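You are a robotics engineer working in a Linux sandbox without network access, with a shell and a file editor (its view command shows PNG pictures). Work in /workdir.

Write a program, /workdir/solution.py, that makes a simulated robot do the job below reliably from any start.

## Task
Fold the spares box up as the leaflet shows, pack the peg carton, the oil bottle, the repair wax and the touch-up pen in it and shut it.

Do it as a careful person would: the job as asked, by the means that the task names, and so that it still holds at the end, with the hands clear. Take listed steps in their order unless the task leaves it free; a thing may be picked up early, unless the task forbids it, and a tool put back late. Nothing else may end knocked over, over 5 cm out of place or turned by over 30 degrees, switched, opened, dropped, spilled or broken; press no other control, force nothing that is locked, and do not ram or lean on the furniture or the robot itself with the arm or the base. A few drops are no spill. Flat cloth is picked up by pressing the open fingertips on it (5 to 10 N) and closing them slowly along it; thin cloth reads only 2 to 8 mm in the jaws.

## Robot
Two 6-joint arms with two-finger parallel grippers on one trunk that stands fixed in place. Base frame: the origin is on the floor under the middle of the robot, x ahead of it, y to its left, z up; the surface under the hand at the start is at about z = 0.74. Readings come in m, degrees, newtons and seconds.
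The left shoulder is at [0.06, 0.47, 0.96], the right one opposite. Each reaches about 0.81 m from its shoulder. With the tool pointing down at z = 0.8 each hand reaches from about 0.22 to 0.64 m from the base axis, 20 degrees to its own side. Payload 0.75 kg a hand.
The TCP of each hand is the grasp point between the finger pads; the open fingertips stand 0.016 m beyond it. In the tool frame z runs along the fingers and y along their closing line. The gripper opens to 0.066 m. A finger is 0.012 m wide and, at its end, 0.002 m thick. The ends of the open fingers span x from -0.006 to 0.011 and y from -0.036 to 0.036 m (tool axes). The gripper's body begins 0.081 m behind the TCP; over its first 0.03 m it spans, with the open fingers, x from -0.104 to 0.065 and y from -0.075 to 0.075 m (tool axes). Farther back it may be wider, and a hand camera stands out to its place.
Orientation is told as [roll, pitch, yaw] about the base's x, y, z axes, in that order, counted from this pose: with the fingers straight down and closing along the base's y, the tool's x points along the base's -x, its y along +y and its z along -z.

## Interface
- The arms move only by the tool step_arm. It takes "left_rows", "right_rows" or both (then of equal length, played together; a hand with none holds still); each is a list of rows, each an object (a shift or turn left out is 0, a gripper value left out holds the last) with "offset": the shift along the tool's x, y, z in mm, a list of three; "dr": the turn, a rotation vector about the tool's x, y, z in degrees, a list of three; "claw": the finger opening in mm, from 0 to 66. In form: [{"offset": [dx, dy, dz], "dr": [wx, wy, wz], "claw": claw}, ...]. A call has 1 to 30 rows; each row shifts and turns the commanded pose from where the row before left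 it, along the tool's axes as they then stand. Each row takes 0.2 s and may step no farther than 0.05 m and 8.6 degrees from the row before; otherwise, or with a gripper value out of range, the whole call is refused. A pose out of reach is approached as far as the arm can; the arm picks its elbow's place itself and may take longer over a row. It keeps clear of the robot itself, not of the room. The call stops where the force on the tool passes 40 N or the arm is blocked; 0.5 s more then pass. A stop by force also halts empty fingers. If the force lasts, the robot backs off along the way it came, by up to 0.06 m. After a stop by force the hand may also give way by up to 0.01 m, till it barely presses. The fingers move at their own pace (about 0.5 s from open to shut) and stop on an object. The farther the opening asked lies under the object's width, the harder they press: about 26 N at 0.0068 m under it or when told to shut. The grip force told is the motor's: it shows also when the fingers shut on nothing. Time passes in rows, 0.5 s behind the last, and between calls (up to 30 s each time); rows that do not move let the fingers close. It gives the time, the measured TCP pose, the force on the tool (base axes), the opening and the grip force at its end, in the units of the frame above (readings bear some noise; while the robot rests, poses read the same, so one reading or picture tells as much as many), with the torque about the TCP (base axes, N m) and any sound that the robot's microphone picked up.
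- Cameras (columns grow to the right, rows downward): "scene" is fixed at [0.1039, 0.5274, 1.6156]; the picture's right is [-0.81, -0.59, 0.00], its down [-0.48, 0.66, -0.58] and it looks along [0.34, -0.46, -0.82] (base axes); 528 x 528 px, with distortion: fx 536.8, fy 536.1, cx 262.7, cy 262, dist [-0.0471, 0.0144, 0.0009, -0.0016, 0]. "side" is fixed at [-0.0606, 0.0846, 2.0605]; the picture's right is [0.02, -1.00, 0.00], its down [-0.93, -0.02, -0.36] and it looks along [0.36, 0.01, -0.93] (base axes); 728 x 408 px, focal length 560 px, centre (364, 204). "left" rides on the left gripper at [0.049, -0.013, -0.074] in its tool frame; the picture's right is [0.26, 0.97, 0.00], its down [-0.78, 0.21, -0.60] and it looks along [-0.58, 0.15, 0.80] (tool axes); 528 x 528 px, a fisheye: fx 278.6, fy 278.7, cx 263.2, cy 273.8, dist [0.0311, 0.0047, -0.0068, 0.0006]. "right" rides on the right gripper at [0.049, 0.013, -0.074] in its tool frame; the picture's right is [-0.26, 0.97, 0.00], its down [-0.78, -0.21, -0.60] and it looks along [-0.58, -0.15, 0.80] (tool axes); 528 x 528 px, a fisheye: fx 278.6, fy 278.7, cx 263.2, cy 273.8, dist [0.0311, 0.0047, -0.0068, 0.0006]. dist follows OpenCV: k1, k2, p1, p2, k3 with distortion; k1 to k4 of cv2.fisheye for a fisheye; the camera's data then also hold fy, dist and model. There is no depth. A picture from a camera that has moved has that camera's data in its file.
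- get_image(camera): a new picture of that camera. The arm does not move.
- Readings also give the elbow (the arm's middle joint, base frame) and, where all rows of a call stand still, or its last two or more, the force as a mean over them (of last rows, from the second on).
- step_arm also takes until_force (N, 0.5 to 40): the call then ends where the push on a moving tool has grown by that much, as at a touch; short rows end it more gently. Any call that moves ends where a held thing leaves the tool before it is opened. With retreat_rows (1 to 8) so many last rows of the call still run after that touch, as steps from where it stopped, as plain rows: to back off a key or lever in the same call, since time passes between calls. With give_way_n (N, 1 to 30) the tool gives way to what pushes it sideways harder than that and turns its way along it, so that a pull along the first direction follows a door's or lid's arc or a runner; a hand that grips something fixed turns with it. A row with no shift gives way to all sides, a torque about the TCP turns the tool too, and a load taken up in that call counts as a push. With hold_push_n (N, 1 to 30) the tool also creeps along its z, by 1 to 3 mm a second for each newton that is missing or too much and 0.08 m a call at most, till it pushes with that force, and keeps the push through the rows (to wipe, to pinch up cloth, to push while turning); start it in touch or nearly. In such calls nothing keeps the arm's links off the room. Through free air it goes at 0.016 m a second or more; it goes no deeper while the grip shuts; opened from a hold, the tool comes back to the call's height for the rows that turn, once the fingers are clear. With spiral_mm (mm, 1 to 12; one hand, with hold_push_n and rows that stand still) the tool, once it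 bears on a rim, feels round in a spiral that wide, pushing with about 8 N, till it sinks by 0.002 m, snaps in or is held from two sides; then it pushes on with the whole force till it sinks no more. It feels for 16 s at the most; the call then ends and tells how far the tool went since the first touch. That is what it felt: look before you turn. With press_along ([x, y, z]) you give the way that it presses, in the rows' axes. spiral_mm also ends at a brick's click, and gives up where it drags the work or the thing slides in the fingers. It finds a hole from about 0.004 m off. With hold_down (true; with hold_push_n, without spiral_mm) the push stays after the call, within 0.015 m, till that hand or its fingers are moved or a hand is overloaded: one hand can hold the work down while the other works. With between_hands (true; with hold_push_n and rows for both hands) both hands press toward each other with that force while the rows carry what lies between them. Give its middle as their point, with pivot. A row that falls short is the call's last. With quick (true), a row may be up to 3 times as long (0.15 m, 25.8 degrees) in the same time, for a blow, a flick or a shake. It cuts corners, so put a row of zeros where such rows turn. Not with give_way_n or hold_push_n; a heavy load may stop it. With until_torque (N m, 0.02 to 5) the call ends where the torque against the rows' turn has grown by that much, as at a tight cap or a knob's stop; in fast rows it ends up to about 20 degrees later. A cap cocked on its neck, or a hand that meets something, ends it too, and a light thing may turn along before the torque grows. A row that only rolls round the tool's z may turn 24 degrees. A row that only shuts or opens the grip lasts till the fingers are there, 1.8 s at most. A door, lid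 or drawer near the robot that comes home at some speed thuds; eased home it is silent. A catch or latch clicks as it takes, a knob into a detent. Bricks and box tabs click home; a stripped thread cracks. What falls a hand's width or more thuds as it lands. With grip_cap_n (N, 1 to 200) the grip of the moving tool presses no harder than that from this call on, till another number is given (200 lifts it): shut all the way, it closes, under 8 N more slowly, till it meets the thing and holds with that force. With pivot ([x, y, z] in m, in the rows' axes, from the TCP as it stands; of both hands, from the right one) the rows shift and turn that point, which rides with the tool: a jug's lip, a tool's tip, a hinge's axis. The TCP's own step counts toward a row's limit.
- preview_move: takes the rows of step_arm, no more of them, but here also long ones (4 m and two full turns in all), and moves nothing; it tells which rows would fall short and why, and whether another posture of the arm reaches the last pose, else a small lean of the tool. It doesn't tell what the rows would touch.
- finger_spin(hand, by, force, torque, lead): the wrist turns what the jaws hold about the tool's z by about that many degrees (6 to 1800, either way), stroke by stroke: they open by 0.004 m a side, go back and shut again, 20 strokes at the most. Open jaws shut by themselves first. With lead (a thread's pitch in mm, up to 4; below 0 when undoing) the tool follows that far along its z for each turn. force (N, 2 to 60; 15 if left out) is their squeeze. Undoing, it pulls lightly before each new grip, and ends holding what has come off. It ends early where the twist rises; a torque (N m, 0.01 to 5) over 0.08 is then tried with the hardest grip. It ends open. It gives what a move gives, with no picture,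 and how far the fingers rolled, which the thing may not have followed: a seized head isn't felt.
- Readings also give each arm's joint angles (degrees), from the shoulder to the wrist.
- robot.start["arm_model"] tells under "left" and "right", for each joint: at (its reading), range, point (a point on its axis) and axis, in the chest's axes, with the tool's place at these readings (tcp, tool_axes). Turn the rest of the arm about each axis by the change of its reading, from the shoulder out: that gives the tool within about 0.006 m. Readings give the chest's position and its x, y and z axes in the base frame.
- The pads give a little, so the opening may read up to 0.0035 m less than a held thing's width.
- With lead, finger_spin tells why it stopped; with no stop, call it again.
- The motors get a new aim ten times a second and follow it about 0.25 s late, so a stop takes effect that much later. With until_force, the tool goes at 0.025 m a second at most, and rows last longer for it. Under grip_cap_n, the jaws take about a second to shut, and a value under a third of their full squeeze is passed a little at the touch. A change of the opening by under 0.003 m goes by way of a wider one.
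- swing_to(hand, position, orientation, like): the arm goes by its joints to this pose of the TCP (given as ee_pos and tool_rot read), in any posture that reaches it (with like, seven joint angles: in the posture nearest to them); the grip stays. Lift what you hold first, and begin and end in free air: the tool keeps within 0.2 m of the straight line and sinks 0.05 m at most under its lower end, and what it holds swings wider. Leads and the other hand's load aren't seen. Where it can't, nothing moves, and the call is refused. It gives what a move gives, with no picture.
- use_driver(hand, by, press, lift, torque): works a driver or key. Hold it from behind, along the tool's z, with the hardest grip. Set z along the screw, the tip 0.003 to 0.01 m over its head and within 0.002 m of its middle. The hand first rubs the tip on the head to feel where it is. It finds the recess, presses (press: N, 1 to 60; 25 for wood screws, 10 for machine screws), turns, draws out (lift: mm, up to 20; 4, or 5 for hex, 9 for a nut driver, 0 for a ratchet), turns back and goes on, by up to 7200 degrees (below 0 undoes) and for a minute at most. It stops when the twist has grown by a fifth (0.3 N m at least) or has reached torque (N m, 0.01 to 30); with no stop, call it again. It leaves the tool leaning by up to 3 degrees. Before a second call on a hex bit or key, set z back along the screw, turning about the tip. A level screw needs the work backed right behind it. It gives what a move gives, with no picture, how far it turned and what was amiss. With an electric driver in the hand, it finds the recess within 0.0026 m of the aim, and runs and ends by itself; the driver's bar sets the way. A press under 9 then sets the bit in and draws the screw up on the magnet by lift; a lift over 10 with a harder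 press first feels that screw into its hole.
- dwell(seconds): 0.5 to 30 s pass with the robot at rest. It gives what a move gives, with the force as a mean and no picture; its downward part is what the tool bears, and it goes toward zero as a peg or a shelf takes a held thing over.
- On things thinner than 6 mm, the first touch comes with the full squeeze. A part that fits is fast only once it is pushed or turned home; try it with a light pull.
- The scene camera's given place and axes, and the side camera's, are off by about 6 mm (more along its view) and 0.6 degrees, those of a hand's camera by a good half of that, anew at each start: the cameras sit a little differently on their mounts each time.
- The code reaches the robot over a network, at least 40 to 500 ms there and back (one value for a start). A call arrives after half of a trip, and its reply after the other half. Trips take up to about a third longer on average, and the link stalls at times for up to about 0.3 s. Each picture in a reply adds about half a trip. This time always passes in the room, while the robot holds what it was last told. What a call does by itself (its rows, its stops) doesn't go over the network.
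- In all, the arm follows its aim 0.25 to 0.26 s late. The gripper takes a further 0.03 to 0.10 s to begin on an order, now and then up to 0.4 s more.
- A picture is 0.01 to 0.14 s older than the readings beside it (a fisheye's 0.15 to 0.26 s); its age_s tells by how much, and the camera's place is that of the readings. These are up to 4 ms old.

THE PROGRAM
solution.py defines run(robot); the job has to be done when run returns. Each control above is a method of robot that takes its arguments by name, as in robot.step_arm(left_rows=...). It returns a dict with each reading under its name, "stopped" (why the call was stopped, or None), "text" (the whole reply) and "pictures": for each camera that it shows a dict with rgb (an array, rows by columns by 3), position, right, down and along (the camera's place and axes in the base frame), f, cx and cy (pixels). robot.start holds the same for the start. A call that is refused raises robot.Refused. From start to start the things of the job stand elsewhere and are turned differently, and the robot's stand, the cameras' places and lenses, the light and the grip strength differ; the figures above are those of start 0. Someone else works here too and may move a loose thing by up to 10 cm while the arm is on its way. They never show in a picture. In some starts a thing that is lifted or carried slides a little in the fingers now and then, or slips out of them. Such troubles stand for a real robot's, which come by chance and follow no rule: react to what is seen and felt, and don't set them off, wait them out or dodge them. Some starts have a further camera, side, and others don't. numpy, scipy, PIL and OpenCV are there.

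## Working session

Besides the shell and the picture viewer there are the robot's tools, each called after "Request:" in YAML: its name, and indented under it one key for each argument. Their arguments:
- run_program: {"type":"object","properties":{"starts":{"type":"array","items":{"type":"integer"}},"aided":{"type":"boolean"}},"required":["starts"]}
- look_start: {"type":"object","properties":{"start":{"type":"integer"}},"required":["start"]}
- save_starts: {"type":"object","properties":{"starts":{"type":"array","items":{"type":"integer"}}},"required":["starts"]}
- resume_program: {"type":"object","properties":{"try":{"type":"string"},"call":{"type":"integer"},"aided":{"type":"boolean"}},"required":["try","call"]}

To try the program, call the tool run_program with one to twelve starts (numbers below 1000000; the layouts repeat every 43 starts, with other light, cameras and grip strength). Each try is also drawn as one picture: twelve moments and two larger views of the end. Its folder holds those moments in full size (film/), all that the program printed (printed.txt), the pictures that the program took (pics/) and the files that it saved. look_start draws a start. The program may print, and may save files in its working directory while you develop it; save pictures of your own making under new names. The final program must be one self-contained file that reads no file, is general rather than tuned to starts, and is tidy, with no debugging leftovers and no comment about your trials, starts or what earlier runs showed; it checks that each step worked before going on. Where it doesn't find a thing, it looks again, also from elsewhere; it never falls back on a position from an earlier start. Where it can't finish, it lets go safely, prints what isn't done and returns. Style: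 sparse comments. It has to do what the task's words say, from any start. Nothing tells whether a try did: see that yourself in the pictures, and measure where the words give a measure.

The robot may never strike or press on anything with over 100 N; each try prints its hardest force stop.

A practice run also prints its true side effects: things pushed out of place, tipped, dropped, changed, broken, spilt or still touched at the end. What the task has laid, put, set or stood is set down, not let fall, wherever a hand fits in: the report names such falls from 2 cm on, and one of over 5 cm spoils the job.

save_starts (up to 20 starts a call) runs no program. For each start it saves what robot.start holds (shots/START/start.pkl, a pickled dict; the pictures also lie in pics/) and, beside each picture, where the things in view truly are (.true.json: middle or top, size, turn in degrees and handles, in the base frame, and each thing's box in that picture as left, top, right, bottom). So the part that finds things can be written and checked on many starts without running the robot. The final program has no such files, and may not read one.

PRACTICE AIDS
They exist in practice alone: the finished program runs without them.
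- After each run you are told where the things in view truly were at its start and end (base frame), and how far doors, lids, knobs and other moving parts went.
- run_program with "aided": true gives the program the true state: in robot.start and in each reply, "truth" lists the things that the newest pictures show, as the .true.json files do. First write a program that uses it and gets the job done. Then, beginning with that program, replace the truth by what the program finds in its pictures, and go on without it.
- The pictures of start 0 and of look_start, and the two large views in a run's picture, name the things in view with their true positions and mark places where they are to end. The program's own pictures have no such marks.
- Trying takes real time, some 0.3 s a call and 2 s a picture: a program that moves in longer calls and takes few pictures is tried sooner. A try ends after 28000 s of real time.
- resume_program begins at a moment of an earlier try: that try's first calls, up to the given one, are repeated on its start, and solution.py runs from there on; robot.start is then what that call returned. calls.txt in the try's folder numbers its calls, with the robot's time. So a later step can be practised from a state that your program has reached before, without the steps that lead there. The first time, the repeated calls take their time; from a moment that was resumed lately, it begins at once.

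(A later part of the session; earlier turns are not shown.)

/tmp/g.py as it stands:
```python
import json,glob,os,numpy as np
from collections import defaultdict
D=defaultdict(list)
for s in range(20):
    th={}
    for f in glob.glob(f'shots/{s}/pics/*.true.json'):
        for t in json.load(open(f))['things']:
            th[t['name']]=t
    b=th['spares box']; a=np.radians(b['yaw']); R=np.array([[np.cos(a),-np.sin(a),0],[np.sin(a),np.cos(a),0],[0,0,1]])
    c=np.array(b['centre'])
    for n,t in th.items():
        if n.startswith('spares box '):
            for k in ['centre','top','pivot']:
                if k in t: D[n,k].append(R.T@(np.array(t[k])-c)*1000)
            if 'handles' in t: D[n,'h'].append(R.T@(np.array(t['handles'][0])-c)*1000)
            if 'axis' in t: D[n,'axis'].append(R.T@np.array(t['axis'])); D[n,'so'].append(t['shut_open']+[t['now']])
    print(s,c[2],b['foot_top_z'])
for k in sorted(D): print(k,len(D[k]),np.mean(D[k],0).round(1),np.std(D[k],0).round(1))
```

```bash
cd /workdir; cat src/i_pack.py src/j_job.py src/f_eyes.py
```

```text
# Where the hands look from: x, y, z, lean, tilt, spin.
TOURS = {
    'right': [(0.33, -0.25, 0.97, 0, 0, -90), (0.38, -0.06, 0.95, 20, 0, -90), (0.45, -0.25, 0.87, 0, -10, -90),
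              (0.30, -0.15, 0.86, 20, 0, -45), (0.42, -0.10, 0.85, 40, 0, 0), (0.34, -0.15, 0.87, 10, -10, 60),
              (0.35, -0.26, 0.85, 0, 0, 0), (0.40, -0.20, 0.87, 50, -10, -60), (0.34, -0.32, 0.92, 10, 0, -30)],
    'left': [(0.33, 0.25, 0.98, 0, 0, 90), (0.47, 0.22, 0.95, 0, -5, 90), (0.45, 0.05, 0.92, 20, -10, 90),
             (0.28, 0.08, 0.91, 10, 0, 90), (0.33, -0.05, 0.86, 30, 0, 45), (0.42, -0.08, 0.85, 45, -10, 0),
             (0.32, -0.02, 0.86, 15, 0, 0), (0.38, -0.02, 0.87, 15, -20, -60), (0.36, 0.12, 0.93, 0, -10, -90),
             (0.36, 0.18, 0.94, 10, 0, 0)],
}
SLOTS = {'repair wax': (6, -46), 'peg carton': (6, 20), 'oil bottle': (-49, -6), 'touch-up pen': (55, -6)}


class Packer(Folder):
    """Finding and moving the spares."""

    def tour(self, arm):
        for *spot, lean, tilt, spin in TOURS[arm.name]:
            try:
                self.begin(arm, [[Way(np.array(spot), self.box.axes.T @ self.hand(arm, lean, tilt, spin), OPEN)]])
            except NoRoom:
                continue
            yield self.eyes.picture(arm.name)

    def mind(self, *but):
        """Tell the planner what stands on the table."""
        spares = [(cKDTree(spare.points()), 0.002 if spare.floor else 0.008)
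                  for name, spare in self.spares.items() if name not in but]
        self.rig.obstacles = [(self.table.clutter, 0.012), *spares]

    def search(self, *names):
        """Look for spares all over the table, from one place after another."""
        pictures = []
        for picture in self.tour(self.left):
            pictures.append(picture)
            if len(pictures) == 1:
                pictures += [self.eyes.picture(name) for name in (*self.eyes.fixed, 'right')]
                continue
            names = [name for name in names if not self.note(find_spare(pictures, name, self.table.free))]
            if not names:
                return self.mind()
        raise Failed(f'the {names[0]} is nowhere to be seen')

    def note(self, spare):
        if spare:
            x, y, _ = self.box.local(spare.at(0, 0, 0))
            self.spares[spare.name] = replace(spare, floor=CARD * (abs(x) < HALF_X and abs(y) < HALF_Y))
        return spare

    def sighted(self, spare):
        """Note where the left hand sees a spare that should lie under it."""
        pictures = [self.eyes.picture('left')]
        worth, seen = match_spare(pictures, spare)
        if worth < 0.1 or not spare.floor:
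            seen = find_spare(pictures, spare.name, self.table.free & (norm(CELLS - spare.at(0, 0, 0)) < 0.13), spare)
        return self.note(seen)

    def grasp(self, spare, lean, tilt, spin, claw, lift=0.0):
        axes = spare.axes @ rz(spin) @ ry(lean) @ rx(tilt) @ DOWN
        _, width, height = SIZES[spare.name]
        low = height / 2 - 7 + abs(sin(lean)) * 5.5 + abs(sin(tilt)) * width / 2
        middle = height / 2 + 1
        return Way(spare.at(0, 0, spare.floor + middle + lift) + axes[:, 2] / axes[2, 2] * (low - middle) * MM, axes, claw, pace=12)

    def grasps(self, spare):
        """The ways to take hold of a spare where it lies, the upright ones first."""
        spins = range(0, 360, 30 if spare.name == 'repair wax' else 180)
        holds = itertools.product((0, 12, -12, 24, -24, 32, -32), (0, 10, -10, 20, -20), spins)
        for hold in sorted(holds, key=lambda hold: abs(hold[0]) + 3 * abs(hold[1])):
            for play in (24, 13):
                claw = min(SIZES[spare.name][1] + play, OPEN)
                ways = [self.grasp(spare, *hold, claw, 45), self.grasp(spare, *hold, claw)]
                if any(room > -0.004 for room, _, _ in self.rig.options(self.left, [ways], self.box.raised())):
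                    yield hold, ways
                    break

    def transfers(self, spare, goals, lift):
        L, loose = self.left, SIZES[spare.name][1] + 9
        for (lean, tilt, spin), take in self.grasps(spare):
            for goal, flip in itertools.product(goals, (0, 180)):
                def there(height, claw=None):
                    return self.grasp(goal, lean, 0, flip, claw, height)
                up, over = self.grasp(spare, lean, tilt, spin, None, lift), replace(there(lift), pace=18)
                for carry in ([replace(up, at=(up.at + over.at) / 2, pace=18), over], [over]):
                    ways = [*take, Way(claw=loose - 9, rows=5), up, *carry, there(30), replace(there(0), pace=7),
                            Way(push=-4 * UP, rows=2), Way(claw=loose, rows=4), there(55)]
                    steps = next((option[2] for option in self.rig.options(L, [ways]) if option[0] > -0.004), None)
                    if steps and self.load_room(spare, take[-1], steps[len(L.path(take, steps[0][0])):]) > 0.004:
                        yield goal.moved(0, 0, flip - spin), ways

    def load_room(self, spare, grasp, steps):
        load = (spare.points() - grasp.at) @ grasp.axes
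        poses = [self.left.forward(q) for q, _, _ in steps[10:]]
        return min(self.table.clutter.query(load @ axes.T + tip)[0].min() for tip, axes, _ in poses)

    def transfer(self, name, goals, lift):
        """Pick a spare up and set it down at one of the goals."""
        L = self.left
        for _ in range(5):
            self.mind(name)
            spare = self.spares[name]
            goal, ways = next(self.transfers(spare, goals, lift), (None, None))
            if goal is None:
                raise NoRoom(f'the left hand has no way to carry the {name}')
            ways = self.begin(L, [ways])
            self.settle(L)
            seen = self.sighted(spare)
            if not seen:
                self.search(name)
            elif np.percentile(cKDTree(spare.points()).query(seen.points())[0], 95) < 0.005:
                break
        else:
            raise Failed(f'the {name} is not where it seemed')
        self.move({L: [replace(ways[0], at=ways[0].at + seen.at(0, 0, 0) - spare.at(0, 0, 0)), Way(claw=0, rows=5)]})
        if L.width < 8:
            raise Failed(f'the fingers missed the {name}')
        self.move({L: ways[2:-4]})
        self.settle(L)
        self.move({L: ways[-4:]})
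        if not self.sighted(goal):
            self.search(name)

    def settle(self, arm):
        self.rig.correct(arm)
        self.move({arm: [Way()]})

    def packed(self, name):
        x, y, _ = self.box.local(self.spares[name].points()).T
        return np.abs(x).max() < 80 and -78 < y.min() and y.max() < 61

    def pack(self, name):
        self.transfer(name, [Spare(*self.box.at(*SLOTS[name], 0)[:2], self.box.yaw + 90, name, CARD)], WALL + 15)

    def set_aside(self, name, zone):
        """Move a spare to the nearest free place outside the zone."""
        spare, goals = self.spares[name], []
        others = cKDTree(np.vstack([other.points() for other in self.spares.values() if other is not spare]))
        spots = CELLS[::3, ::3][self.table.free[::3, ::3]]
        spots = spots[(spots[:, 0] > self.table.near + 0.06) & (norm((spots - self.left.shoulder)[:, :2]) < 0.61)]
        for spot, yaw in itertools.product(spots[spots[:, 1] < 0.35], (0, 45, 90, 135)):
            goal = Spare(*spot[:2], yaw, name)
            points = goal.points()[::2]
            room = min(tree.query(points)[0].min() - margin
                       for tree, margin in ((zone, 0.014), (others, 0.018), (self.table.clutter, 0.018)))
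            if room > 0:
                goals.append((norm(spot - spare.at(0, 0, 0)) - 8 * min(room, 0.02), goal))
        self.transfer(name, [goal for _, goal in sorted(goals, key=lambda option: option[0])[:20]], 40)


class Job(Packer):
    def survey(self):
        """Find the blank, learn the errors of the cameras and joints from it, and map the table."""
        eyes = self.eyes
        pictures = list(self.tour(self.right)) + [eyes.picture(name) for name in eyes.fixed]
        pictures += list(self.tour(self.left)) + [eyes.picture(name) for name in eyes.fixed]
        if not (eyes.find_blank([p for p in pictures if not p.arm]) or eyes.find_blank(pictures[:2])):
            raise Failed('the blank is nowhere to be seen')
        for picture in pictures:
            if picture not in eyes.pictures:
                eyes.calibrate(picture)
        for arm in self.rig.arms:
            arm.error = eyes.errors[arm.name][6:]
            arm.joints = arm.joints + arm.error
        at_hand = norm(CELLS - self.box.at(0, 280, 0)) < 0.32
        views = [picture for picture in pictures if picture.arm is not self.right]
        self.spares = {name: spare for name in SIZES if (spare := find_spare(views, name, at_hand))}
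        self.table = Table(pictures, [self.box, *self.spares.values()])
        self.mind()

    def places(self, *places, margin=0.085):
        return [(max(x, self.table.near + margin), y, yaw) for x, y, yaw in places]

    def taken(self, place):
        """Whether the box would touch something there."""
        others = np.vstack([self.table.clutter.data, *[spare.points() for spare in self.spares.values() if not spare.floor]])
        return cKDTree(others).query(Box(*place, self.box.folds).points())[0].min() < 0.008

    def go(self, place, tries=1):
        self.ensure(lambda: self.stands(*place), (), self.bring, place, tries=tries)

    def stands(self, x, y, yaw):
        return abs(self.box.x - x) < 0.007 and abs(self.box.y - y) < 0.01 and abs(self.box.yaw - yaw) < 4

    def bring(self, place):
        walls = sorted((s for s in SIDE if self.box.folds[f'{SIDE[s]} side'] > 55),
                       key=lambda s: self.box.folds[f'{SIDE[s]} side'])
        if not walls:
            return self.square_up(place)
        try:
            self.shift(walls[0], place)
        except NoRoom:
            self.shift(walls[-1], place)

    def attempt(self, action, *args):
        """Do something and look at what came of it. Returns what went wrong, if anything."""
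        trouble, box, aboard = None, self.box, [spare for spare in self.spares.values() if spare.floor]
        try:
            action(*args)
        except Failed as failure:
            print(f'{action.__name__}: {failure}')
            trouble = failure
        self.mind()
        self.inspect()
        for spare in aboard:
            if self.spares[spare.name] is spare:
                x, y, _ = self.box.at(*box.local(spare.at(0, 0, 0)))
                self.note(Spare(x, y, spare.yaw + self.box.yaw - box.yaw, spare.name))
        self.mind()
        return trouble

    def ensure(self, done, places, action, *args, tries=3):
        """Repeat an action till it shows, and move the box on to the next place where the hands lack room."""
        places = sorted(places, key=self.taken)
        while tries and not done():
            if isinstance(self.attempt(action, *args), NoRoom) and places:
                self.attempt(self.bring, places.pop(0))
            else:
                tries -= 1
        return done()

    def fold(self, name, least, places, action, *args, enough=None):
        self.ensure(lambda: self.box.folds[name] > least, places, action, *args)
        if self.box.folds[name] <= (least if enough is None else enough):
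            raise Failed(f'the {name} stands at only {self.box.folds[name]:.0f} degrees')

    def lay_out(self):
        """Lay the blank square between the hands, with the spares out of its way."""
        def zone(y):
            fingers = corners(np.linspace(0.365, 0.395, 5), [y + 0.205], [TABLE + 0.02])
            return cKDTree(np.vstack([fingers, *[Box(x - dx, y, 0, self.box.folds).points() for dx in (0, 0.025)]]))

        def in_zone(y):
            return [name for name, spare in self.spares.items() if zone(y).query(spare.points())[0].min() < 0.008]
        x = self.flat_place[0]
        for name in in_zone(-0.14):
            self.ensure(lambda: name not in in_zone(-0.14), (), self.set_aside, name, zone(-0.135), tries=2)
        self.go(self.flat_place, 6)

    @property
    def flat_place(self):
        return max(0.398, self.table.near + 0.15), -0.14, 0

    def raise_sides(self):
        x, y, _ = self.flat_place
        places = [(x, y, 0), (x - 0.008, y + 0.015, 0), (x + 0.008, y + 0.015, 0)]
        for s in (-1, 1):
            self.fold(f'{SIDE[s]} side', 8, places, self.ease_side, s, enough=5)
        for s in (1, -1):
            self.fold(f'{SIDE[s]} side', 72, places, self.fold_side, s, enough=60)

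    def fold_ears(self):
        for s, end in ((-1, -1), (-1, 1), (1, -1), (1, 1)):
            places = self.places(*[(0.4 - s * dx, y, 0) for dx, y in ((0.015, -0.135), (0.025, -0.12), (0.035, -0.11))])
            self.fold(ear(s, end), 50, places, self.fold_ear, s, end)
            self.fold(ear(s, end), 68 if end > 0 else 50, places, self.pinch_ear, s, end, enough=50)

    def fold_front(self):
        places = self.places((0.37, -0.125, -5), (0.37, -0.14, -8), (0.38, -0.15, -14), (0.36, -0.095, -3))
        self.fold('front', 10, self.places((0.385, -0.135, 0), (0.37, -0.15, 0)), self.ease_front)
        for s in (-1, 1):
            self.fold(f'{SIDE[s]} side', 82, (), self.shift, s, places[0], enough=75)
        self.fold('inner', 80, places, self.roll_front)
        for action, *args in [(self.lock_front, 0), (self.roll_front,), (self.lock_front, -40), (self.lock_front, 40)] * 2:
            self.ensure(lambda: self.rig.heard.count('click') > 1, places, action, *args, tries=1)
        if 'click' not in self.rig.heard:
            raise Failed('the tabs did not click home')

    def fold_back(self):
        self.go(*self.places((0.37, -0.1, -3)))
        for s in (1, -1):
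            places = self.places((0.385 - s * 0.015, -0.1, 0), (0.385, -0.085, 0))
            self.fold(ear(s, -1), 87, places, self.pinch_ear, s, -1, enough=80)
        self.fold('back', 25, self.places((0.37, -0.105, -3), (0.38, -0.12, 0)), self.raise_back)

    def fold_lid(self):
        for s in (1, -1):
            name = f'{SIDE[s]} wing'
            places = self.places((0.37, -0.1, -3), (0.36, -0.09, -8)) if s > 0 else self.last_places
            if s < 0:
                self.go(places[0])
            self.fold(name, 55, places, self.bend, name)
            self.fold(name, 88, places, self.wring, name, enough=82)
        self.fold('flap', 62, self.last_places, self.bend, 'flap', enough=50)

    @property
    def last_places(self):
        return self.places((0.39, -0.08, 18), (0.38, -0.065, 22), (0.4, -0.07, 12), margin=0.1)

    def pack_spares(self):
        places = self.places((0.355, -0.03, 20), (0.36, -0.055, 18), (0.37, -0.065, 10), margin=0.1) + self.last_places
        self.search(*SIZES)
        for name in SLOTS:
            if not self.ensure(lambda: self.packed(name), places, self.pack, name, tries=4):
                raise Failed(f'the {name} is not in the box')

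    def is_shut(self):
        return self.box.folds['back'] > 82 and self.box.folds['back'] + self.box.folds['lid'] > 177

    def shut_lid(self):
        if not self.ensure(self.is_shut, self.last_places, self.shut):
            raise Failed('the lid does not stay shut')

    def steps(self):
        return [self.survey, self.lay_out, self.raise_sides, self.fold_ears, self.fold_front, self.fold_back,
                self.fold_lid, self.pack_spares, self.shut_lid]

    def withdraw(self):
        """Open the hands and take them clear of the work."""
        for arm in self.rig.arms:
            try:
                self.leave(arm)
                self.begin(arm, self.views(arm, (240, 200, 160))[::-1])
            except Failed as failure:
                print(f'The {arm.name} hand is not clear: {failure}')


def run(robot):
    job = Job(robot)
    steps = job.steps()
    try:
        while steps:
            steps[0]()
            del steps[0]
        print('The box is folded, packed and shut.')
    except (Failed, robot.Refused) as failure:
        print(f'Stopped: {failure}. Not done:', ', '.join(step.__name__.replace('_', ' ') for step in steps))
    job.withdraw()


MOUNT_SPREAD = np.array([0.003] * 3 + [0.007] * 3)
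JOINT_SPREAD = np.radians([2, 1, 1, 4, 2, 3])
SLIP_SPREAD = np.array([0.0007] * 3 + [0.002] * 3)
PLACE = {'x': 30, 'y': 30, 'yaw': 10}


def nudged(box, changes):
    """The box with its place (mm, degrees) and folds changed by so much."""
    folds = {name: box.folds[name] + changes.get(name, 0) for name in NAMES}
    return box.moved(*(changes.get(key, 0) for key in PLACE)).folded(folds)


def locate(pictures, layers, thing, shift, twist):
    """The place within so many mm and degrees where each part of the thing covers the best pixels of its layer."""
    points, parts = thing.marks()
    while shift > 2:
        moves = corners(*(np.linspace(-span, span, 9) for span in (shift, shift, twist)))
        options = [thing.moved(*move) for move in moves]
        places = np.array([points @ option.axes.T + option.at(0, 0, 0) for option in options], np.float32)
        scores = -1e-4 * norm(moves / [shift, shift, twist])
        for picture, own in zip(pictures, layers):
            blur = max(shift / 8 * MM * picture.focal[0] / norm(picture.position - thing.at(0, 0, 0)), 0.5)
            scores += cover(picture, [cv2.GaussianBlur(np.float32(layer), (0, 0), blur) for layer in own], places, parts)
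        thing, shift, twist = options[scores.argmax()], shift / 2, twist / 2.2
    return thing


def cover(picture, layers, points, parts):
    shares = [picture.shows(layer, points[..., parts == part, :]).mean(-1) for part, layer in enumerate(layers)]
    return np.average(shares, 0, np.sqrt(np.bincount(parts)))


def card_layers(pictures):
    return [[0.3 * picture.card - picture.green - 0.3 * picture.white] for picture in pictures]


def agreement(pictures, box, reach):
    """The share of the box's outline that the pictures bear out."""
    outlines = [Outline(picture, Card(box), reach) for picture in pictures]
    worth = np.concatenate([edges.best()[1][edges.outer & edges.over_table & ~edges.covered] for edges in outlines])
    return worth.sum() / (len(worth) + 10)


def likeliest_fold(pictures, box, name, doubt):
    def score(angle):
        option, kin = box.folded({name: angle}), family(name)
        card, points = Card(option), option.points(*set(NAMES) - set(kin))[::3]
        total = -((angle - box.folds[name]) / doubt) ** 2
        for picture in pictures:
            edges = Outline(picture, card, 1.5, kin)
            total += np.sum((edges.best()[1] - 0.4) * ~edges.covered) - 0.3 * picture.shows(picture.green, points).sum()
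        return total
    step = 1 if name in ('back', 'lid', 'front') else 2.5
    angles = np.arange(max(box.folds[name] - 3.5 * doubt, -15 if 'ear' in name else 0), box.folds[name] + 2 * doubt, step)
    return box.folded({name: max(angles, key=score)})


CELL = 0.004
CELLS = np.stack(np.meshgrid(np.arange(0.12, 0.8, CELL), np.arange(-0.68, 0.58, CELL), TABLE, indexing='ij'), -1)[:, :, 0]


def key_colour(picture, name):
    return picture.colours[next(iter(LOOKS[name]))[0]]


def match_spare(pictures, guess, shift=16, twist=25):
    """How well the pictures show the spare near the guess (above 0 if they do), and where."""
    keys = [key_colour(picture, guess.name) for picture in pictures]
    layers = [[np.where(np.any([p.colours[colour] for colour in colours], 0), 0.7 + 0.3 * key, -1.0 * p.green)
               for colours in LOOKS[guess.name]] for p, key in zip(pictures, keys)]
    spare = locate(pictures, layers, guess, shift, twist)
    points, parts = spare.points(), spare.marks()[1]
    return sum(max(cover(p, own, points, parts) - 0.45 + 8 * min(p.shows(key, points).mean() - 0.06, 0), 0)
               for p, own, key in zip(pictures, layers, keys)), spare


def find_spare(pictures, name, allowed, *guesses):
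    """The spare at its likeliest place among the allowed cells, or None."""
    votes = sum(picture.shows(key_colour(picture, name), CELLS + 0.014 * UP) for picture in pictures)
    votes, found = ndimage.gaussian_filter(votes, 3.5) * allowed, [(0, None)]
    while len(found) < 7 and votes.max() > 0.08:
        spot = CELLS[np.unravel_index(votes.argmax(), votes.shape)]
        votes *= (norm(CELLS - spot) > 0.06) & (votes > votes.max() / 3)
        found += [match_spare(pictures, Spare(*spot[:2], yaw, name), 30, 80) for yaw in (0, 180)]
    return max(found + [match_spare(pictures, guess) for guess in guesses], key=lambda option: option[0])[1]


class Table:
    """The table's edges and what else stands on it."""

    def __init__(self, pictures, things):
        votes = sum(p.shows(p.green, CELLS) * (1 if p.arm else 0.5) for p in pictures)
        self.near = np.percentile([CELLS[column.argmax(), 0, 0] for column in (votes > 2.5).T if column.any()], 20)
        self.right = np.percentile([CELLS[0, row.argmax(), 1] for row in votes > 2.5 if row.any()], 20)
        on_top = (CELLS[..., 0] > self.near + 0.015) & (CELLS[..., 1] > self.right + 0.015)
        loose = cKDTree(np.vstack([thing.points()[:, :2] for thing in things])).query(CELLS[..., :2])[0] < 0.005
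        taken = ndimage.binary_opening(on_top & (votes < 0.9) & ~loose, np.ones((5, 5)))
        white = sum(p.shows(p.white, CELLS) for p in pictures) > 2
        labels, count = ndimage.label(taken)
        depth, heights = ndimage.distance_transform_edt(taken) * CELL, np.zeros(taken.shape)
        for part in (labels == label for label in range(1, count + 1)):
            if white[part].mean() > 0.5 and CELLS[part][:, 0].mean() > self.near + 0.35:
                heights[part] = np.minimum(2 * depth[part], 0.27)  # a leaflet, leaning back
            else:
                heights[part] = 0.09 if part.sum() * CELL ** 2 > 0.016 else 0.04
        inner = ndimage.minimum_filter(heights, 3)
        shell = [CELLS[(heights > z) & (inner < z + 0.006)] + z * UP for z in np.arange(0, 0.27, 0.005)]
        self.clutter = cKDTree(np.vstack(shell))
        self.free = ~taken & (CELLS[..., 0] > self.near) & (CELLS[..., 1] > self.right)


class Eyes:
    """Keeps track of the box, and of the errors in what the cameras and the joints tell."""

    def __init__(self, rig):
        self.rig = rig
        self.arms = {arm.name: arm for arm in rig.arms}
        self.fixed = [name for name in rig.robot.start['pictures'] if name not in self.arms]
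        self.errors = {name: np.zeros(12) for name in [*self.arms, *self.fixed]}
        self.tones = {name: [] for name in self.errors}
        self.box = self.before = Box(0.4, -0.05, 0, dict.fromkeys(NAMES, 0.0))
        self.doubts = {}
        self.pictures = []

    def picture(self, name):
        reading = self.rig.robot.get_image(camera=name)
        picture = Picture(name, reading['pictures'][name], self.arms.get(name), self.tones[name])
        self.settle(picture)
        return picture

    def settle(self, picture):
        picture.position, picture.axes = picture.pose(self.errors[picture.name] + np.r_[picture.slip, np.zeros(6)])

    def fit(self, pictures, box, spreads, reaches, calibrate=False, panels=NAMES):
        """Bring the card's edges onto those in the pictures. Spreads tell what may change, and how readily."""
        keys, cameras = list(spreads), sorted({picture.name for picture in pictures}) * calibrate
        spread = np.concatenate([list(spreads.values()), *[SLIP_SPREAD] * len(pictures),
                                 *[np.r_[MOUNT_SPREAD * (1 if name in self.arms else 2.5), JOINT_SPREAD] for name in cameras]])
        state = np.concatenate([np.zeros(len(keys)), *[picture.slip for picture in pictures],
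                                *[self.errors[name] for name in cameras]])
        slips = len(keys) + np.arange(6 * len(pictures)).reshape(-1, 6)
        errors = dict(zip(cameras, len(keys) + slips.size + np.arange(12 * len(cameras)).reshape(-1, 12)))
        fitted = box
        for reach in reaches:
            card, varied = Card(fitted), [Card(nudged(fitted, {key: 0.01})) for key in keys]
            information, pull = np.diag(spread ** -2.0), -state / spread ** 2
            for picture, own in zip(pictures, slips):
                edges = Outline(picture, card, reach, panels)
                miss, worth = edges.best()
                points = card.place(edges.panel, edges.local)
                slope = np.stack([((picture.project(points + 1e-5 * axis) - edges.pixels) * edges.across).sum(1) / 1e-5
                                  for axis in np.eye(3)], 1)
                poses = [picture.pose(self.errors[picture.name] + step) for step in 1e-4 * np.eye(13, 12, -1)]
                motions = np.array([np.r_[position - poses[0][0], axes @ turn_between(poses[0][1], axes)]
                                    for position, axes in poses[1:]]) / 1e-4
                by_camera = -np.c_[slope, np.cross(points - picture.position, slope)] @ motions.T
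                by_box = [((other.place(edges.panel, edges.local) - points) * slope).sum(1) / 0.01 for other in varied]
                columns = np.r_[:len(keys), own, errors.get(picture.name, own[:0])]
                jacobian = np.column_stack([*by_box, by_camera[:, :6], by_camera])[:, :len(columns)]
                noise = (0.5 + (0.3 + reach / 5) * edges.scale) * np.where(edges.outer, 1, 2.5)
                weight = (worth > 0.3) * worth / (1 + (miss / (edges.reach / 2.5)) ** 2) / (2 * noise) ** 2
                information[np.ix_(columns, columns)] += jacobian.T * weight @ jacobian
                pull[columns] += jacobian.T * weight @ miss
            state = state + np.linalg.solve(information, pull)
            fitted = nudged(box, dict(zip(keys, state)))
            self.errors.update({name: state[columns] for name, columns in errors.items()})
            for picture, own in zip(pictures, slips):
                picture.slip = state[own]
                self.settle(picture)
        return fitted

    def find_blank(self, pictures):
        layers = card_layers(pictures)
        boxes = [self.fit(pictures, locate(pictures, layers, self.box.moved(*move), 110, 25), PLACE, (15, 8, 4))
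                 for move in corners((-40, 40), (-90, 90), (-25, 25))]
        box = max(boxes, key=lambda box: agreement(pictures, box, 5))
        if agreement(pictures, box, 5) < 0.35:
            return False
        self.box, self.pictures = box, pictures
        return True

    def calibrate(self, picture):
        """Learn the errors of the cameras and joints from one more picture of the flat blank."""
        box = self.box
        self.settle(picture)
        if picture.arm and sum(other.arm is picture.arm for other in self.pictures) < 2:
            self.fit([picture], box, {}, (30, 25, 20, 14, 9, 6, 4), True)
        self.pictures.append(picture)
        self.box = self.fit(self.pictures, box, PLACE, (10, 6, 3, 2), True)

    def expect(self, folds, place=None):
        """Note what the hands are about to change."""
        self.before = self.box
        self.box = (Box(*place, self.box.folds) if place else self.box).folded(folds)
        self.doubts.update(dict.fromkeys(folds, 30))

    def fix(self, folds):
        self.box = self.before = self.box.folded(folds)
        self.doubts = {name: doubt for name, doubt in self.doubts.items() if name not in folds}

    def look(self):
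        self.pictures = [self.picture(name) for name in (*self.arms, 'scene')]
        self.box = self.before = self.track(self.pictures)
        self.doubts = dict.fromkeys(self.doubts, 7)

    def glance(self, arm):
        """Take up a small shift of the box, as the hand that is to work on it sees it."""
        self.box = self.fit([self.picture(arm.name)], self.box, {'x': 4, 'y': 4, 'yaw': 1.5}, (8, 4, 2))

    def track(self, pictures):
        changed = [name for name, doubt in self.doubts.items() if doubt > 10]
        steady = [name for name in NAMES if not any(name in family(other) for other in changed)]
        half_done = self.box.folded({name: (self.box.folds[name] + self.before.folds[name]) / 2 for name in changed})
        best = (0.5, None)
        for guess, shift in ((self.box, 0), (half_done, 0), (self.before, 0), (self.box, 40), (half_done, 130)):
            box = locate(pictures, card_layers(pictures), guess, shift, shift / 3)
            box = self.fit(pictures, box, PLACE, (14, 10, 6, 3), panels=steady)
            for name in sorted(self.doubts, key=NAMES.index):
                box = likeliest_fold(pictures, box, name, self.doubts[name])
            box = self.fit(pictures, box, {**PLACE, **dict.fromkeys(self.doubts, 4)}, (3, 2, 1))
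            best = max(best, (agreement(pictures, box, 2) - 0.03 * bool(best[1]), box), key=lambda found: found[0])
            if best[0] > 0.66 and 'lid' not in changed:
                break
        if best[1] is None:
            raise Failed('the box is not to be seen')
        return best[1]
```

```bash
cd /workdir; cat src/d_rig.py; cat dev/mk.py; cat dev/show.sh; ls dev; ls runs | tail -20
```

```text
PLATFORM_X, PLATFORM_Z = 0.18, 0.84
CRUISE = 0.88


def surface_points(vertices, spacing):
    points = []
    for triangle in vertices[ConvexHull(vertices).simplices]:
        n = int(norm(triangle - np.roll(triangle, 1, 0)).max() / spacing) + 1
        points.append(np.array([(i, j, n - i - j) for i in range(n + 1) for j in range(n + 1 - i)]) @ triangle / n)
    points = np.vstack(points)
    return np.vstack([points[np.unique(np.round(points / spacing), axis=0, return_index=True)[1]], vertices])


FINGERS = np.vstack([surface_points(part, 0.003) for part in hand_parts(1, 0)[:2]])


class Rig:
    """Plans and plays the moves of both arms."""

    def __init__(self, robot):
        self.robot = robot
        self.left, self.right = Arm('left', robot.start), Arm('right', robot.start)
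        self.arms = (self.left, self.right)
        self.skins = {(arm, claw): np.vstack([surface_points(part, 0.012) for part in hand_parts(arm.side, claw)])
                      for arm in self.arms for claw in (0, 33, 66)}
        self.obstacles = []
        self.heard = ''

    def other(self, arm):
        return self.right if arm is self.left else self.left

    def skin(self, arm, q, claw):
        tip, axes, _ = arm.forward(q)
        return self.skins[arm, 33 * round(claw / 33)] @ axes.T + tip

    def clearance(self, arm, steps, *others):
        """The least room that the hand has on its way, less what it should keep free."""
        room = 0.02
        for q, claw, push in steps[::-2]:
            points = self.skin(arm, q, claw)
            told = self.skin(arm, q - arm.error + arm.forward(q)[2] @ push / STIFFNESS, claw)
            body = points[self.skins[arm, 33 * round(claw / 33)][:, 2] < -0.06]
            room = min(room, np.maximum(told[:, 0] - PLATFORM_X, told[:, 2] - PLATFORM_Z).min() - 0.006,
                       body[:, 2].min() - TABLE - 0.006, norm(told - arm.shoulder).min() - 0.13,
                       *[tree.query(points, distance_upper_bound=0.04)[0].min() - margin
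                         for tree, margin in (*self.obstacles, *others)])
        return room

    def swept(self, arm, steps=None):
        """What the other hand has to keep clear of."""
        steps = steps or [(arm.joints, arm.claw, arm.push)]
        return cKDTree(np.vstack([self.skin(arm, q, claw) for q, claw, _ in steps[::-2]])), 0.014

    def options(self, arm, plans, *others):
        """For each plan and wrist posture that the arm can follow: its room, its index and its steps."""
        for index, ways in enumerate(plans):
            starts = [arm.inverse(ways[0].at, ways[0].axes, arm.joints * [1, 1, 1, 0, 0, 1] + [0, 0, 0, 0, pitch, 0])
                      for pitch in (9, -9)]
            for q in {q[4]: q for q in starts if q is not None}.values():
                steps = arm.path(ways, q)
                if steps is not None:
                    elbow, wrist = np.degrees(np.abs([step[0][[2, 4]] for step in steps]).min(0))
                    room = min(self.clearance(arm, steps, *others), (wrist - 12) * MM, (elbow - 22) / 3 * MM)
                    if room > -0.006:
                        yield room, index, steps

    def ranked(self, arm, plans, *others):
        """The plans with good room in their order, then the rest by their room."""
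        tight = []
        for option in self.options(arm, plans, *others):
            if option[0] > 0.005:
                yield option
            else:
                tight.append(option)
        yield from sorted(tight, key=lambda option: -option[0])

    def reaches(self, arm, steps):
        rows, last = [], arm.command
        for q, _, push in steps[::-(len(steps) // 30 + 1)][::-1]:
            row, last = arm.row(last, q, push)
            rows.append(row)
        return 'fall short' not in self.robot.preview_move(**{f'{arm.name}_rows': rows})['text']

    def route(self, arm, goal, claw, card):
        """Waypoints to the given joint angles, over the work and past the other hand."""
        tip, axes = arm.aim()
        end, end_axes, _ = arm.forward(goal)
        best, others = (-0.006, None), (self.swept(self.other(arm)), (card, 0.012))
        for height, back in itertools.product(CRUISE + np.array([-0.04, 0, 0.05, 0.1, 0.14]), (0, 0.04, 0.09)):
            over = [np.array([p[0], p[1] + back * arm.side, max(p[2], height)]) for p in (tip, end)]
            up, down = arm.path([Way(over[0])]), arm.path([Way(over[1])], goal)
            if up is None or down is None:
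                continue
            first, last = up[-1][0], down[-1][0]
            # The wrist passes its stretched pose with the other joints at rest.
            flip = [np.r_[(first + last)[:4] / 2, np.sign(q[4]) * 0.35, (first + last)[5] / 2] for q in (first, last)]
            across = [Way(by_joints=q, claw=claw, pace=40) for q in flip * int(first[4] * last[4] < 0) + [last]]
            ways = [Way(over[0]), *across, Way(end, end_axes)]
            steps = arm.path(ways)
            if steps is None:
                continue
            low = min(self.skin(arm, q, opening)[:, 2].min() for q, opening, _ in arm.path(across, first))
            room = min(self.clearance(arm, steps[1:-1], *others), low - CRUISE + 0.055)
            if room > 0:
                return ways
            best = max(best, (room, ways), key=lambda option: option[0])
        return best[1]

    def begin(self, arm, plans, card, *others, tries=3):
        """Bring the hand to the start of the best plan, and return the rest of that plan."""
        arm.trim = np.zeros(6)
        for _, index, steps in itertools.islice(self.ranked(arm, plans, self.swept(self.other(arm)), *others), 8):
            ways = self.route(arm, *steps[0][:2], card)
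            if ways and self.reaches(arm, arm.path(ways) + steps):
                try:
                    self.move({arm: ways})
                    return plans[index][1:]
                except FellShort:
                    if not tries:
                        raise
                return self.begin(arm, plans, card, *others, tries=tries - 1)
        raise NoRoom(f'the {arm.name} hand has no free way')

    def move(self, plan, **options):
        paths = {arm: arm.path(ways) for arm, ways in plan.items()}
        if any(steps is None for steps in paths.values()):
            raise Failed('a pose is out of reach')
        count = max(map(len, paths.values())) + 2
        for first in range(0, count, 30):
            rows = {f'{arm.name}_rows': arm.rows((steps + steps[-1:] * count)[first:min(first + 30, count)])
                    for arm, steps in paths.items()}
            self.take(self.robot.step_arm(**rows, **options))

    def dwell(self, seconds):
        self.take(self.robot.dwell(seconds=seconds))

    def take(self, reading):
        self.last = reading
        for arm in self.arms:
            arm.read(reading)
        self.heard += ' '.join(str(value) for key, value in reading.items() if 'sound' in key or 'heard' in key)
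        short = [f'{key}: {value}' for key, value in reading.items() if 'out of reach' in key]
        if reading['stopped'] or short:
            for arm in self.arms:
                arm.take_over()
            raise FellShort(short[0]) if short else Failed(reading['stopped'])

    def correct(self, arm, along=np.eye(3), most=6.0):
        """Take up what the fingertips lag behind their aim, as far as so many newtons explain."""
        levers = arm.forward(arm.joints)[2]
        lag = along.T @ along @ (arm.aim()[0] - arm.pose()[0])
        force = along.T @ along @ np.linalg.solve(levers.T / STIFFNESS @ levers + 1e-4 * np.eye(3), lag)
        arm.trim = arm.trim + levers @ force / max(1, norm(force) / most) / STIFFNESS


# python3 dev/mk.py [cheat=1] [last=N] [stop=TAG] [resume=RUN:CALL] [final=1]
import sys,glob,pickle,base64,zlib
o=dict(a.split('=') for a in sys.argv[1:])
s=''.join(open(f).read() for f in sorted(glob.glob('/workdir/src/[a-z]_*.py')))
if 'final' not in o:
    s+=open('/workdir/dev/main.py').read()+f"CHEAT={int(o.get('cheat',0))}; LAST={int(o.get('last',99))}; STOP={o.get('stop','')!r}; STATE=None\n"
    if 'resume' in o:
        r,c=o['resume'].split(':'); S=pickle.load(open(glob.glob(f'/workdir/runs/{r}*/log.pkl')[0],'rb'))['states'][int(c)]
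        if 'step' in o: S['step']=int(o['step'])
        s+=f"STATE=pickle.loads(zlib.decompress(base64.b64decode({base64.b64encode(zlib.compress(pickle.dumps(S)))!r})))\n"
    if 'extra' in o: s+=open(o['extra']).read()
compile(s,'solution.py','exec'); open('/workdir/solution.py','w').write(s)
# sh dev/show.sh RUN START [from-pattern]
awk '/^    #/{sub(/^ +/," ");sub(/ p[0-9]+/,"");printf "%s",$0;next} /^  STOP/{next} /^  PREVIEW/{printf " PV";next} /^  PRINT/{printf " !%s",substr($0,9,52);next} /^==/{next} {printf "\n%s",$0}' /workdir/runs/$1_start$2/dev.txt | sed -n "/${3:-.}/,\$p" | cut -c1-210; echo
all.sh
dry.py
ed.py
feas.py
film.py
fit0.py
g.py
hand.py
kin.py
lay.py
lib0.py
lib1.py
loc.py
looks.py
main.py
main1.py
main2.py
main_b.py
mk.py
mont.py
old_first_steps.py
old_h_steps.py
ov.py
show.sh
sim.py
spares.py
top.py
truth_eyes.py
u.py
042_start16
043_start16
044_start16
045_start16
046_start19
046_start2
046_start4
046_start5
046_start9
047_start16
047_start2
047_start9
048_start16
049_start16
050_start0
050_start12
050_start19
050_start4
050_start8
050_start9
```

```bash
cd /workdir; cat dev/g.py dev/ed.py; sh dev/show.sh 050 4 ease_front | head -60
```

```text
import sys,types,glob,os,pickle,time
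sys.path.insert(0,'/workdir/dev')
import numpy as np,cv2,u
from PIL import Image
np.set_printoptions(precision=1,suppress=True,linewidth=200)
G=types.ModuleType('G2'); sys.modules['G2']=G
for f in sorted(glob.glob('/workdir/src/[a-z]_*.py')): exec(compile(open(f).read(),f,'exec'),G.__dict__)
class FakeRig:
    def __init__(s,start):
        s.robot=types.SimpleNamespace(start=start); s.left,s.right=s.arms=(G.Arm('left',start),G.Arm('right',start))
def tbox(b): return G.Box(*b['centre'][:2],b['yaw']%360-180,dict.fromkeys(G.NAMES,0.))
def diff(a,b): return np.array([(a.x-b.x)*1e3,(a.y-b.y)*1e3,a.yaw-b.yaw])
def draw(p,box,reach=2):
    im=np.clip(p.rgb*1.2,0,255).astype(np.uint8).copy(); e=G.Outline(p,G.Card(box),reach); m,w=e.best()
    for px,o,w_,c in zip(e.pixels,e.outer,w,e.covered): cv2.circle(im,tuple(int(v) for v in px.round()),1,(128,128,128) if c else (255,0,0) if w_<.3 else (0,255,255) if o else (255,255,0),-1)
    return im
def sheet(ims,cols,size,out='/workdir/v/a.png'):
    ims=[cv2.resize(i,(size,size),interpolation=cv2.INTER_AREA) for i in ims]; ims+=[0*ims[0]]*(-len(ims)%cols)
    Image.fromarray(np.vstack([np.hstack(ims[i:i+cols]) for i in range(0,len(ims),cols)])).save(out)
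def survey(s,run='046'):
    f=f'/tmp/survey{s}.pkl'
    d=f'/workdir/runs/{run}_start{s}'; log=pickle.load(open(d+'/log.pkl','rb')); files=[x for x in sorted(glob.glob(d+'/pics/*.png')) if '/000_' not in x]
    st=u.load(s); E=G.Eyes(FakeRig(st)); Q=[]
    for (name,ang),fn in zip(log,files):
        a=E.arms.get(name)
        if a: a.angles=ang
        Q.append(G.Picture(name,u.loadpic(fn),a))
    if os.path.exists(f):
        E.errors,sl,b=pickle.load(open(f,'rb')); E.box=G.Box(*b,dict.fromkeys(G.NAMES,0.))
        for p,x in zip(Q,sl): p.slip=x; E.settle(p)
        return E,Q
    P=[G.Picture(c,st['pictures'][c],None) for c in ['scene','side']]
    b=G.locate(P,G.card_layers(P),E.box,240,60); S=dict(x=30,y=30,yaw=9); b=E.fit(P,b,S,(15,8,4,3),True)
    for p in Q:
        E.settle(p); h=p.name; old=dict(E.errors)
        if sum(q.name==h for q in P)<2 and p.arm: E.fit([p],b,{},(30,25,20,14,9,6,4),True); E.errors={**old,h:E.errors[h]}
        P.append(p); b=E.fit(P,b,S,(10,6,3),True)
    E.box=b=E.fit(P,b,S,(2,1,1),True)
    print(s,diff(b,tbox(u.truth(s)['spares box'])),[int(100*np.divide(*E.match([p],b,reach=1))) for p in P if E.match([p],b)[1]>0])
    for a in E.arms.values(): print('  ',a.name,np.degrees(E.errors[a.name][6:])*[-a.side,1,1,-a.side,1,-a.side],E.errors[a.name][:3]*1e3)
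    pickle.dump((E.errors,[p.slip for p in Q],(b.x,b.y,b.yaw)),open(f,'wb'))
    return E,Q
class Run:
    def __init__(s,name):
        s.d=glob.glob(f'/workdir/runs/{name}')[0]; s.log=L=pickle.load(open(s.d+'/log.pkl','rb')); s.states=L['states']; s.looks=L['looks']
        s.files=sorted(glob.glob(s.d+'/pics/*.png'),key=lambda f:int(os.path.basename(f).split('_')[0]))[-len(L['pics']):]
        s.errors=next(iter(s.states.values()))['errors'] if s.states else None; s.off=next(iter(s.states.values()))['off'] if s.states else 0
        s.tones=next(iter(s.states.values())).get('tones') if s.states else None
        if s.tones is None: s.tones={k:[] for k in('left','right','scene','side')}
    def pic(s,i,settle=True):
        name,ang,n,things=s.log['pics'][i]; a=G.Arm(name,s.log['start']) if ang is not None else None
        if a: a.angles=ang
        assert name in s.files[i]
        d=u.loadpic(s.files[i]); p=G.Picture(name,d,a,s.tones[name]); p.raw=d['rgb']; p.n=n; p.things=things
        if settle: p.position,p.axes=p.pose(s.errors[name])
        return p
    def job(s,call):
        import dry
        S=s.states[call]; j=G.Job(dry.Rb(s.log['start'])); j.rig.t=0; j.eyes.errors=S['errors']; j.eyes.box=j.eyes.before=G.Box(*S['box']); j.eyes.doubts=dict(S['doubts']); j.spares={k:G.Spare(*v) for k,v in S['spares'].items()}
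        j.table=G.Table.__new__(G.Table); j.table.__dict__=S['table']; j.rig.heard=S['heard']; j.mind()
        for a,v in zip(j.rig.arms,S['arms']): a.__dict__.update(v)
        return j
def crop(p,c,r=.06,im=None,size=200):
    uv=p.project(np.array(c,float)); k=r*p.focal[0]/np.linalg.norm(p.position-c)
    M=np.array([[2*k/size,0,uv[0]-k],[0,2*k/size,uv[1]-k]])
    return cv2.warpAffine(p.raw if im is None else im,M,(size,size),flags=cv2.INTER_CUBIC|cv2.WARP_INVERSE_MAP)
import glob
def sub(old,new,n=1):
    hits=[(f,open(f).read()) for f in glob.glob('/workdir/src/*.py')+['/workdir/dev/main.py']]
    hits=[(f,s) for f,s in hits if old in s]
    assert sum(s.count(old) for f,s in hits)==n,(old[:60],[(f,s.count(old)) for f,s in hits])
    for f,s in hits: open(f,'w').write(s.replace(old,new))
def method(name,new,file=None):
    import re
    hits=[]
    for f in glob.glob(f'/workdir/src/{file or ""}*.py'):
        s=open(f).read()
        for m in re.finditer(r'^( *)def '+name+r'\(.*\n(?:(?:\1 .*)?\n)*',s,re.M): hits.append((f,s,m))
    assert len(hits)==1,(name,[h[0] for h in hits])
    f,s,m=hits[0]; tail=m.group(0)[len(m.group(0).rstrip('\n')):]
    open(f,'w').write(s[:m.start()]+(new.strip('\n')+tail if new else '')+s[m.end():])
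ease_front #360 t661 B386,-136,1 d0.3,0.9,0.2 a0.77 front9/8 fs86/84? nfe83/85
ease_front #378 t692 B388,-135,2 d0.2,0.9,-0.0 a0.78 front10/9 fs86/84?
roll_front #398 t743 B391,-129,2 d1.6,1.4,-0.2 a0.67 front90/50 rim90/37 inner90/62 fs90/88? ffe90/82 fbe69/73 ns90/88? nfe90/86 nbe77/80
lock_front 0 #410 t758 B390,-130,2 d1.2,0.2,-0.1 a0.62 front90/45 fs90/83?
roll_front !roll_front: a pose is out of reach #431 t813 B392,-140,0 d1.4,-0.7,0.3 a0.61 front90/38 ffe90/76
lock_front -40 #443 t830 B385,-106,-3 d3.5,0.6,-0.3 a0.56 front90/34 ns90/83? nfe90/75
lock_front 40 #455 t847 B385,-97,-1 d2.2,0.1,0.3 a0.56 front90/20 rim90/34 inner90/58 fs90/80? ffe90/58
lock_front 0 #467 t865 B384,-97,-1 d1.3,0.9,0.5 a0.57 inner90/55
roll_front !roll_front: the inner wall did not come home #484 t901 B384,-97,-1 d0.8,0.9,0.5 a0.67 front17/18 rim45/35 inner50/59
lock_front -40
  SHORT 486 [[49.9, 36.7, 0.0, 75.5, -76.0, 0.3, 43.2]] #499 t932 B383,-90,-1 d0.7,0.3,0.6 a0.66 rim41/33 inner49/56 nfe90/68
lock_front 40 #511 t950 B383,-90,-1 d0.6,1.0,0.6 a0.67 front14/15 rim39/28 inner51/61 fbe65/72 !Stopped: the tabs did not click home. Not done: fold
END t956 cpu102 ns83 nbe80 back0 nfe68 front15 nw1 lid-0 rim28 inner61 fbe72 fs80 fw1 ffe58 flap0
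```

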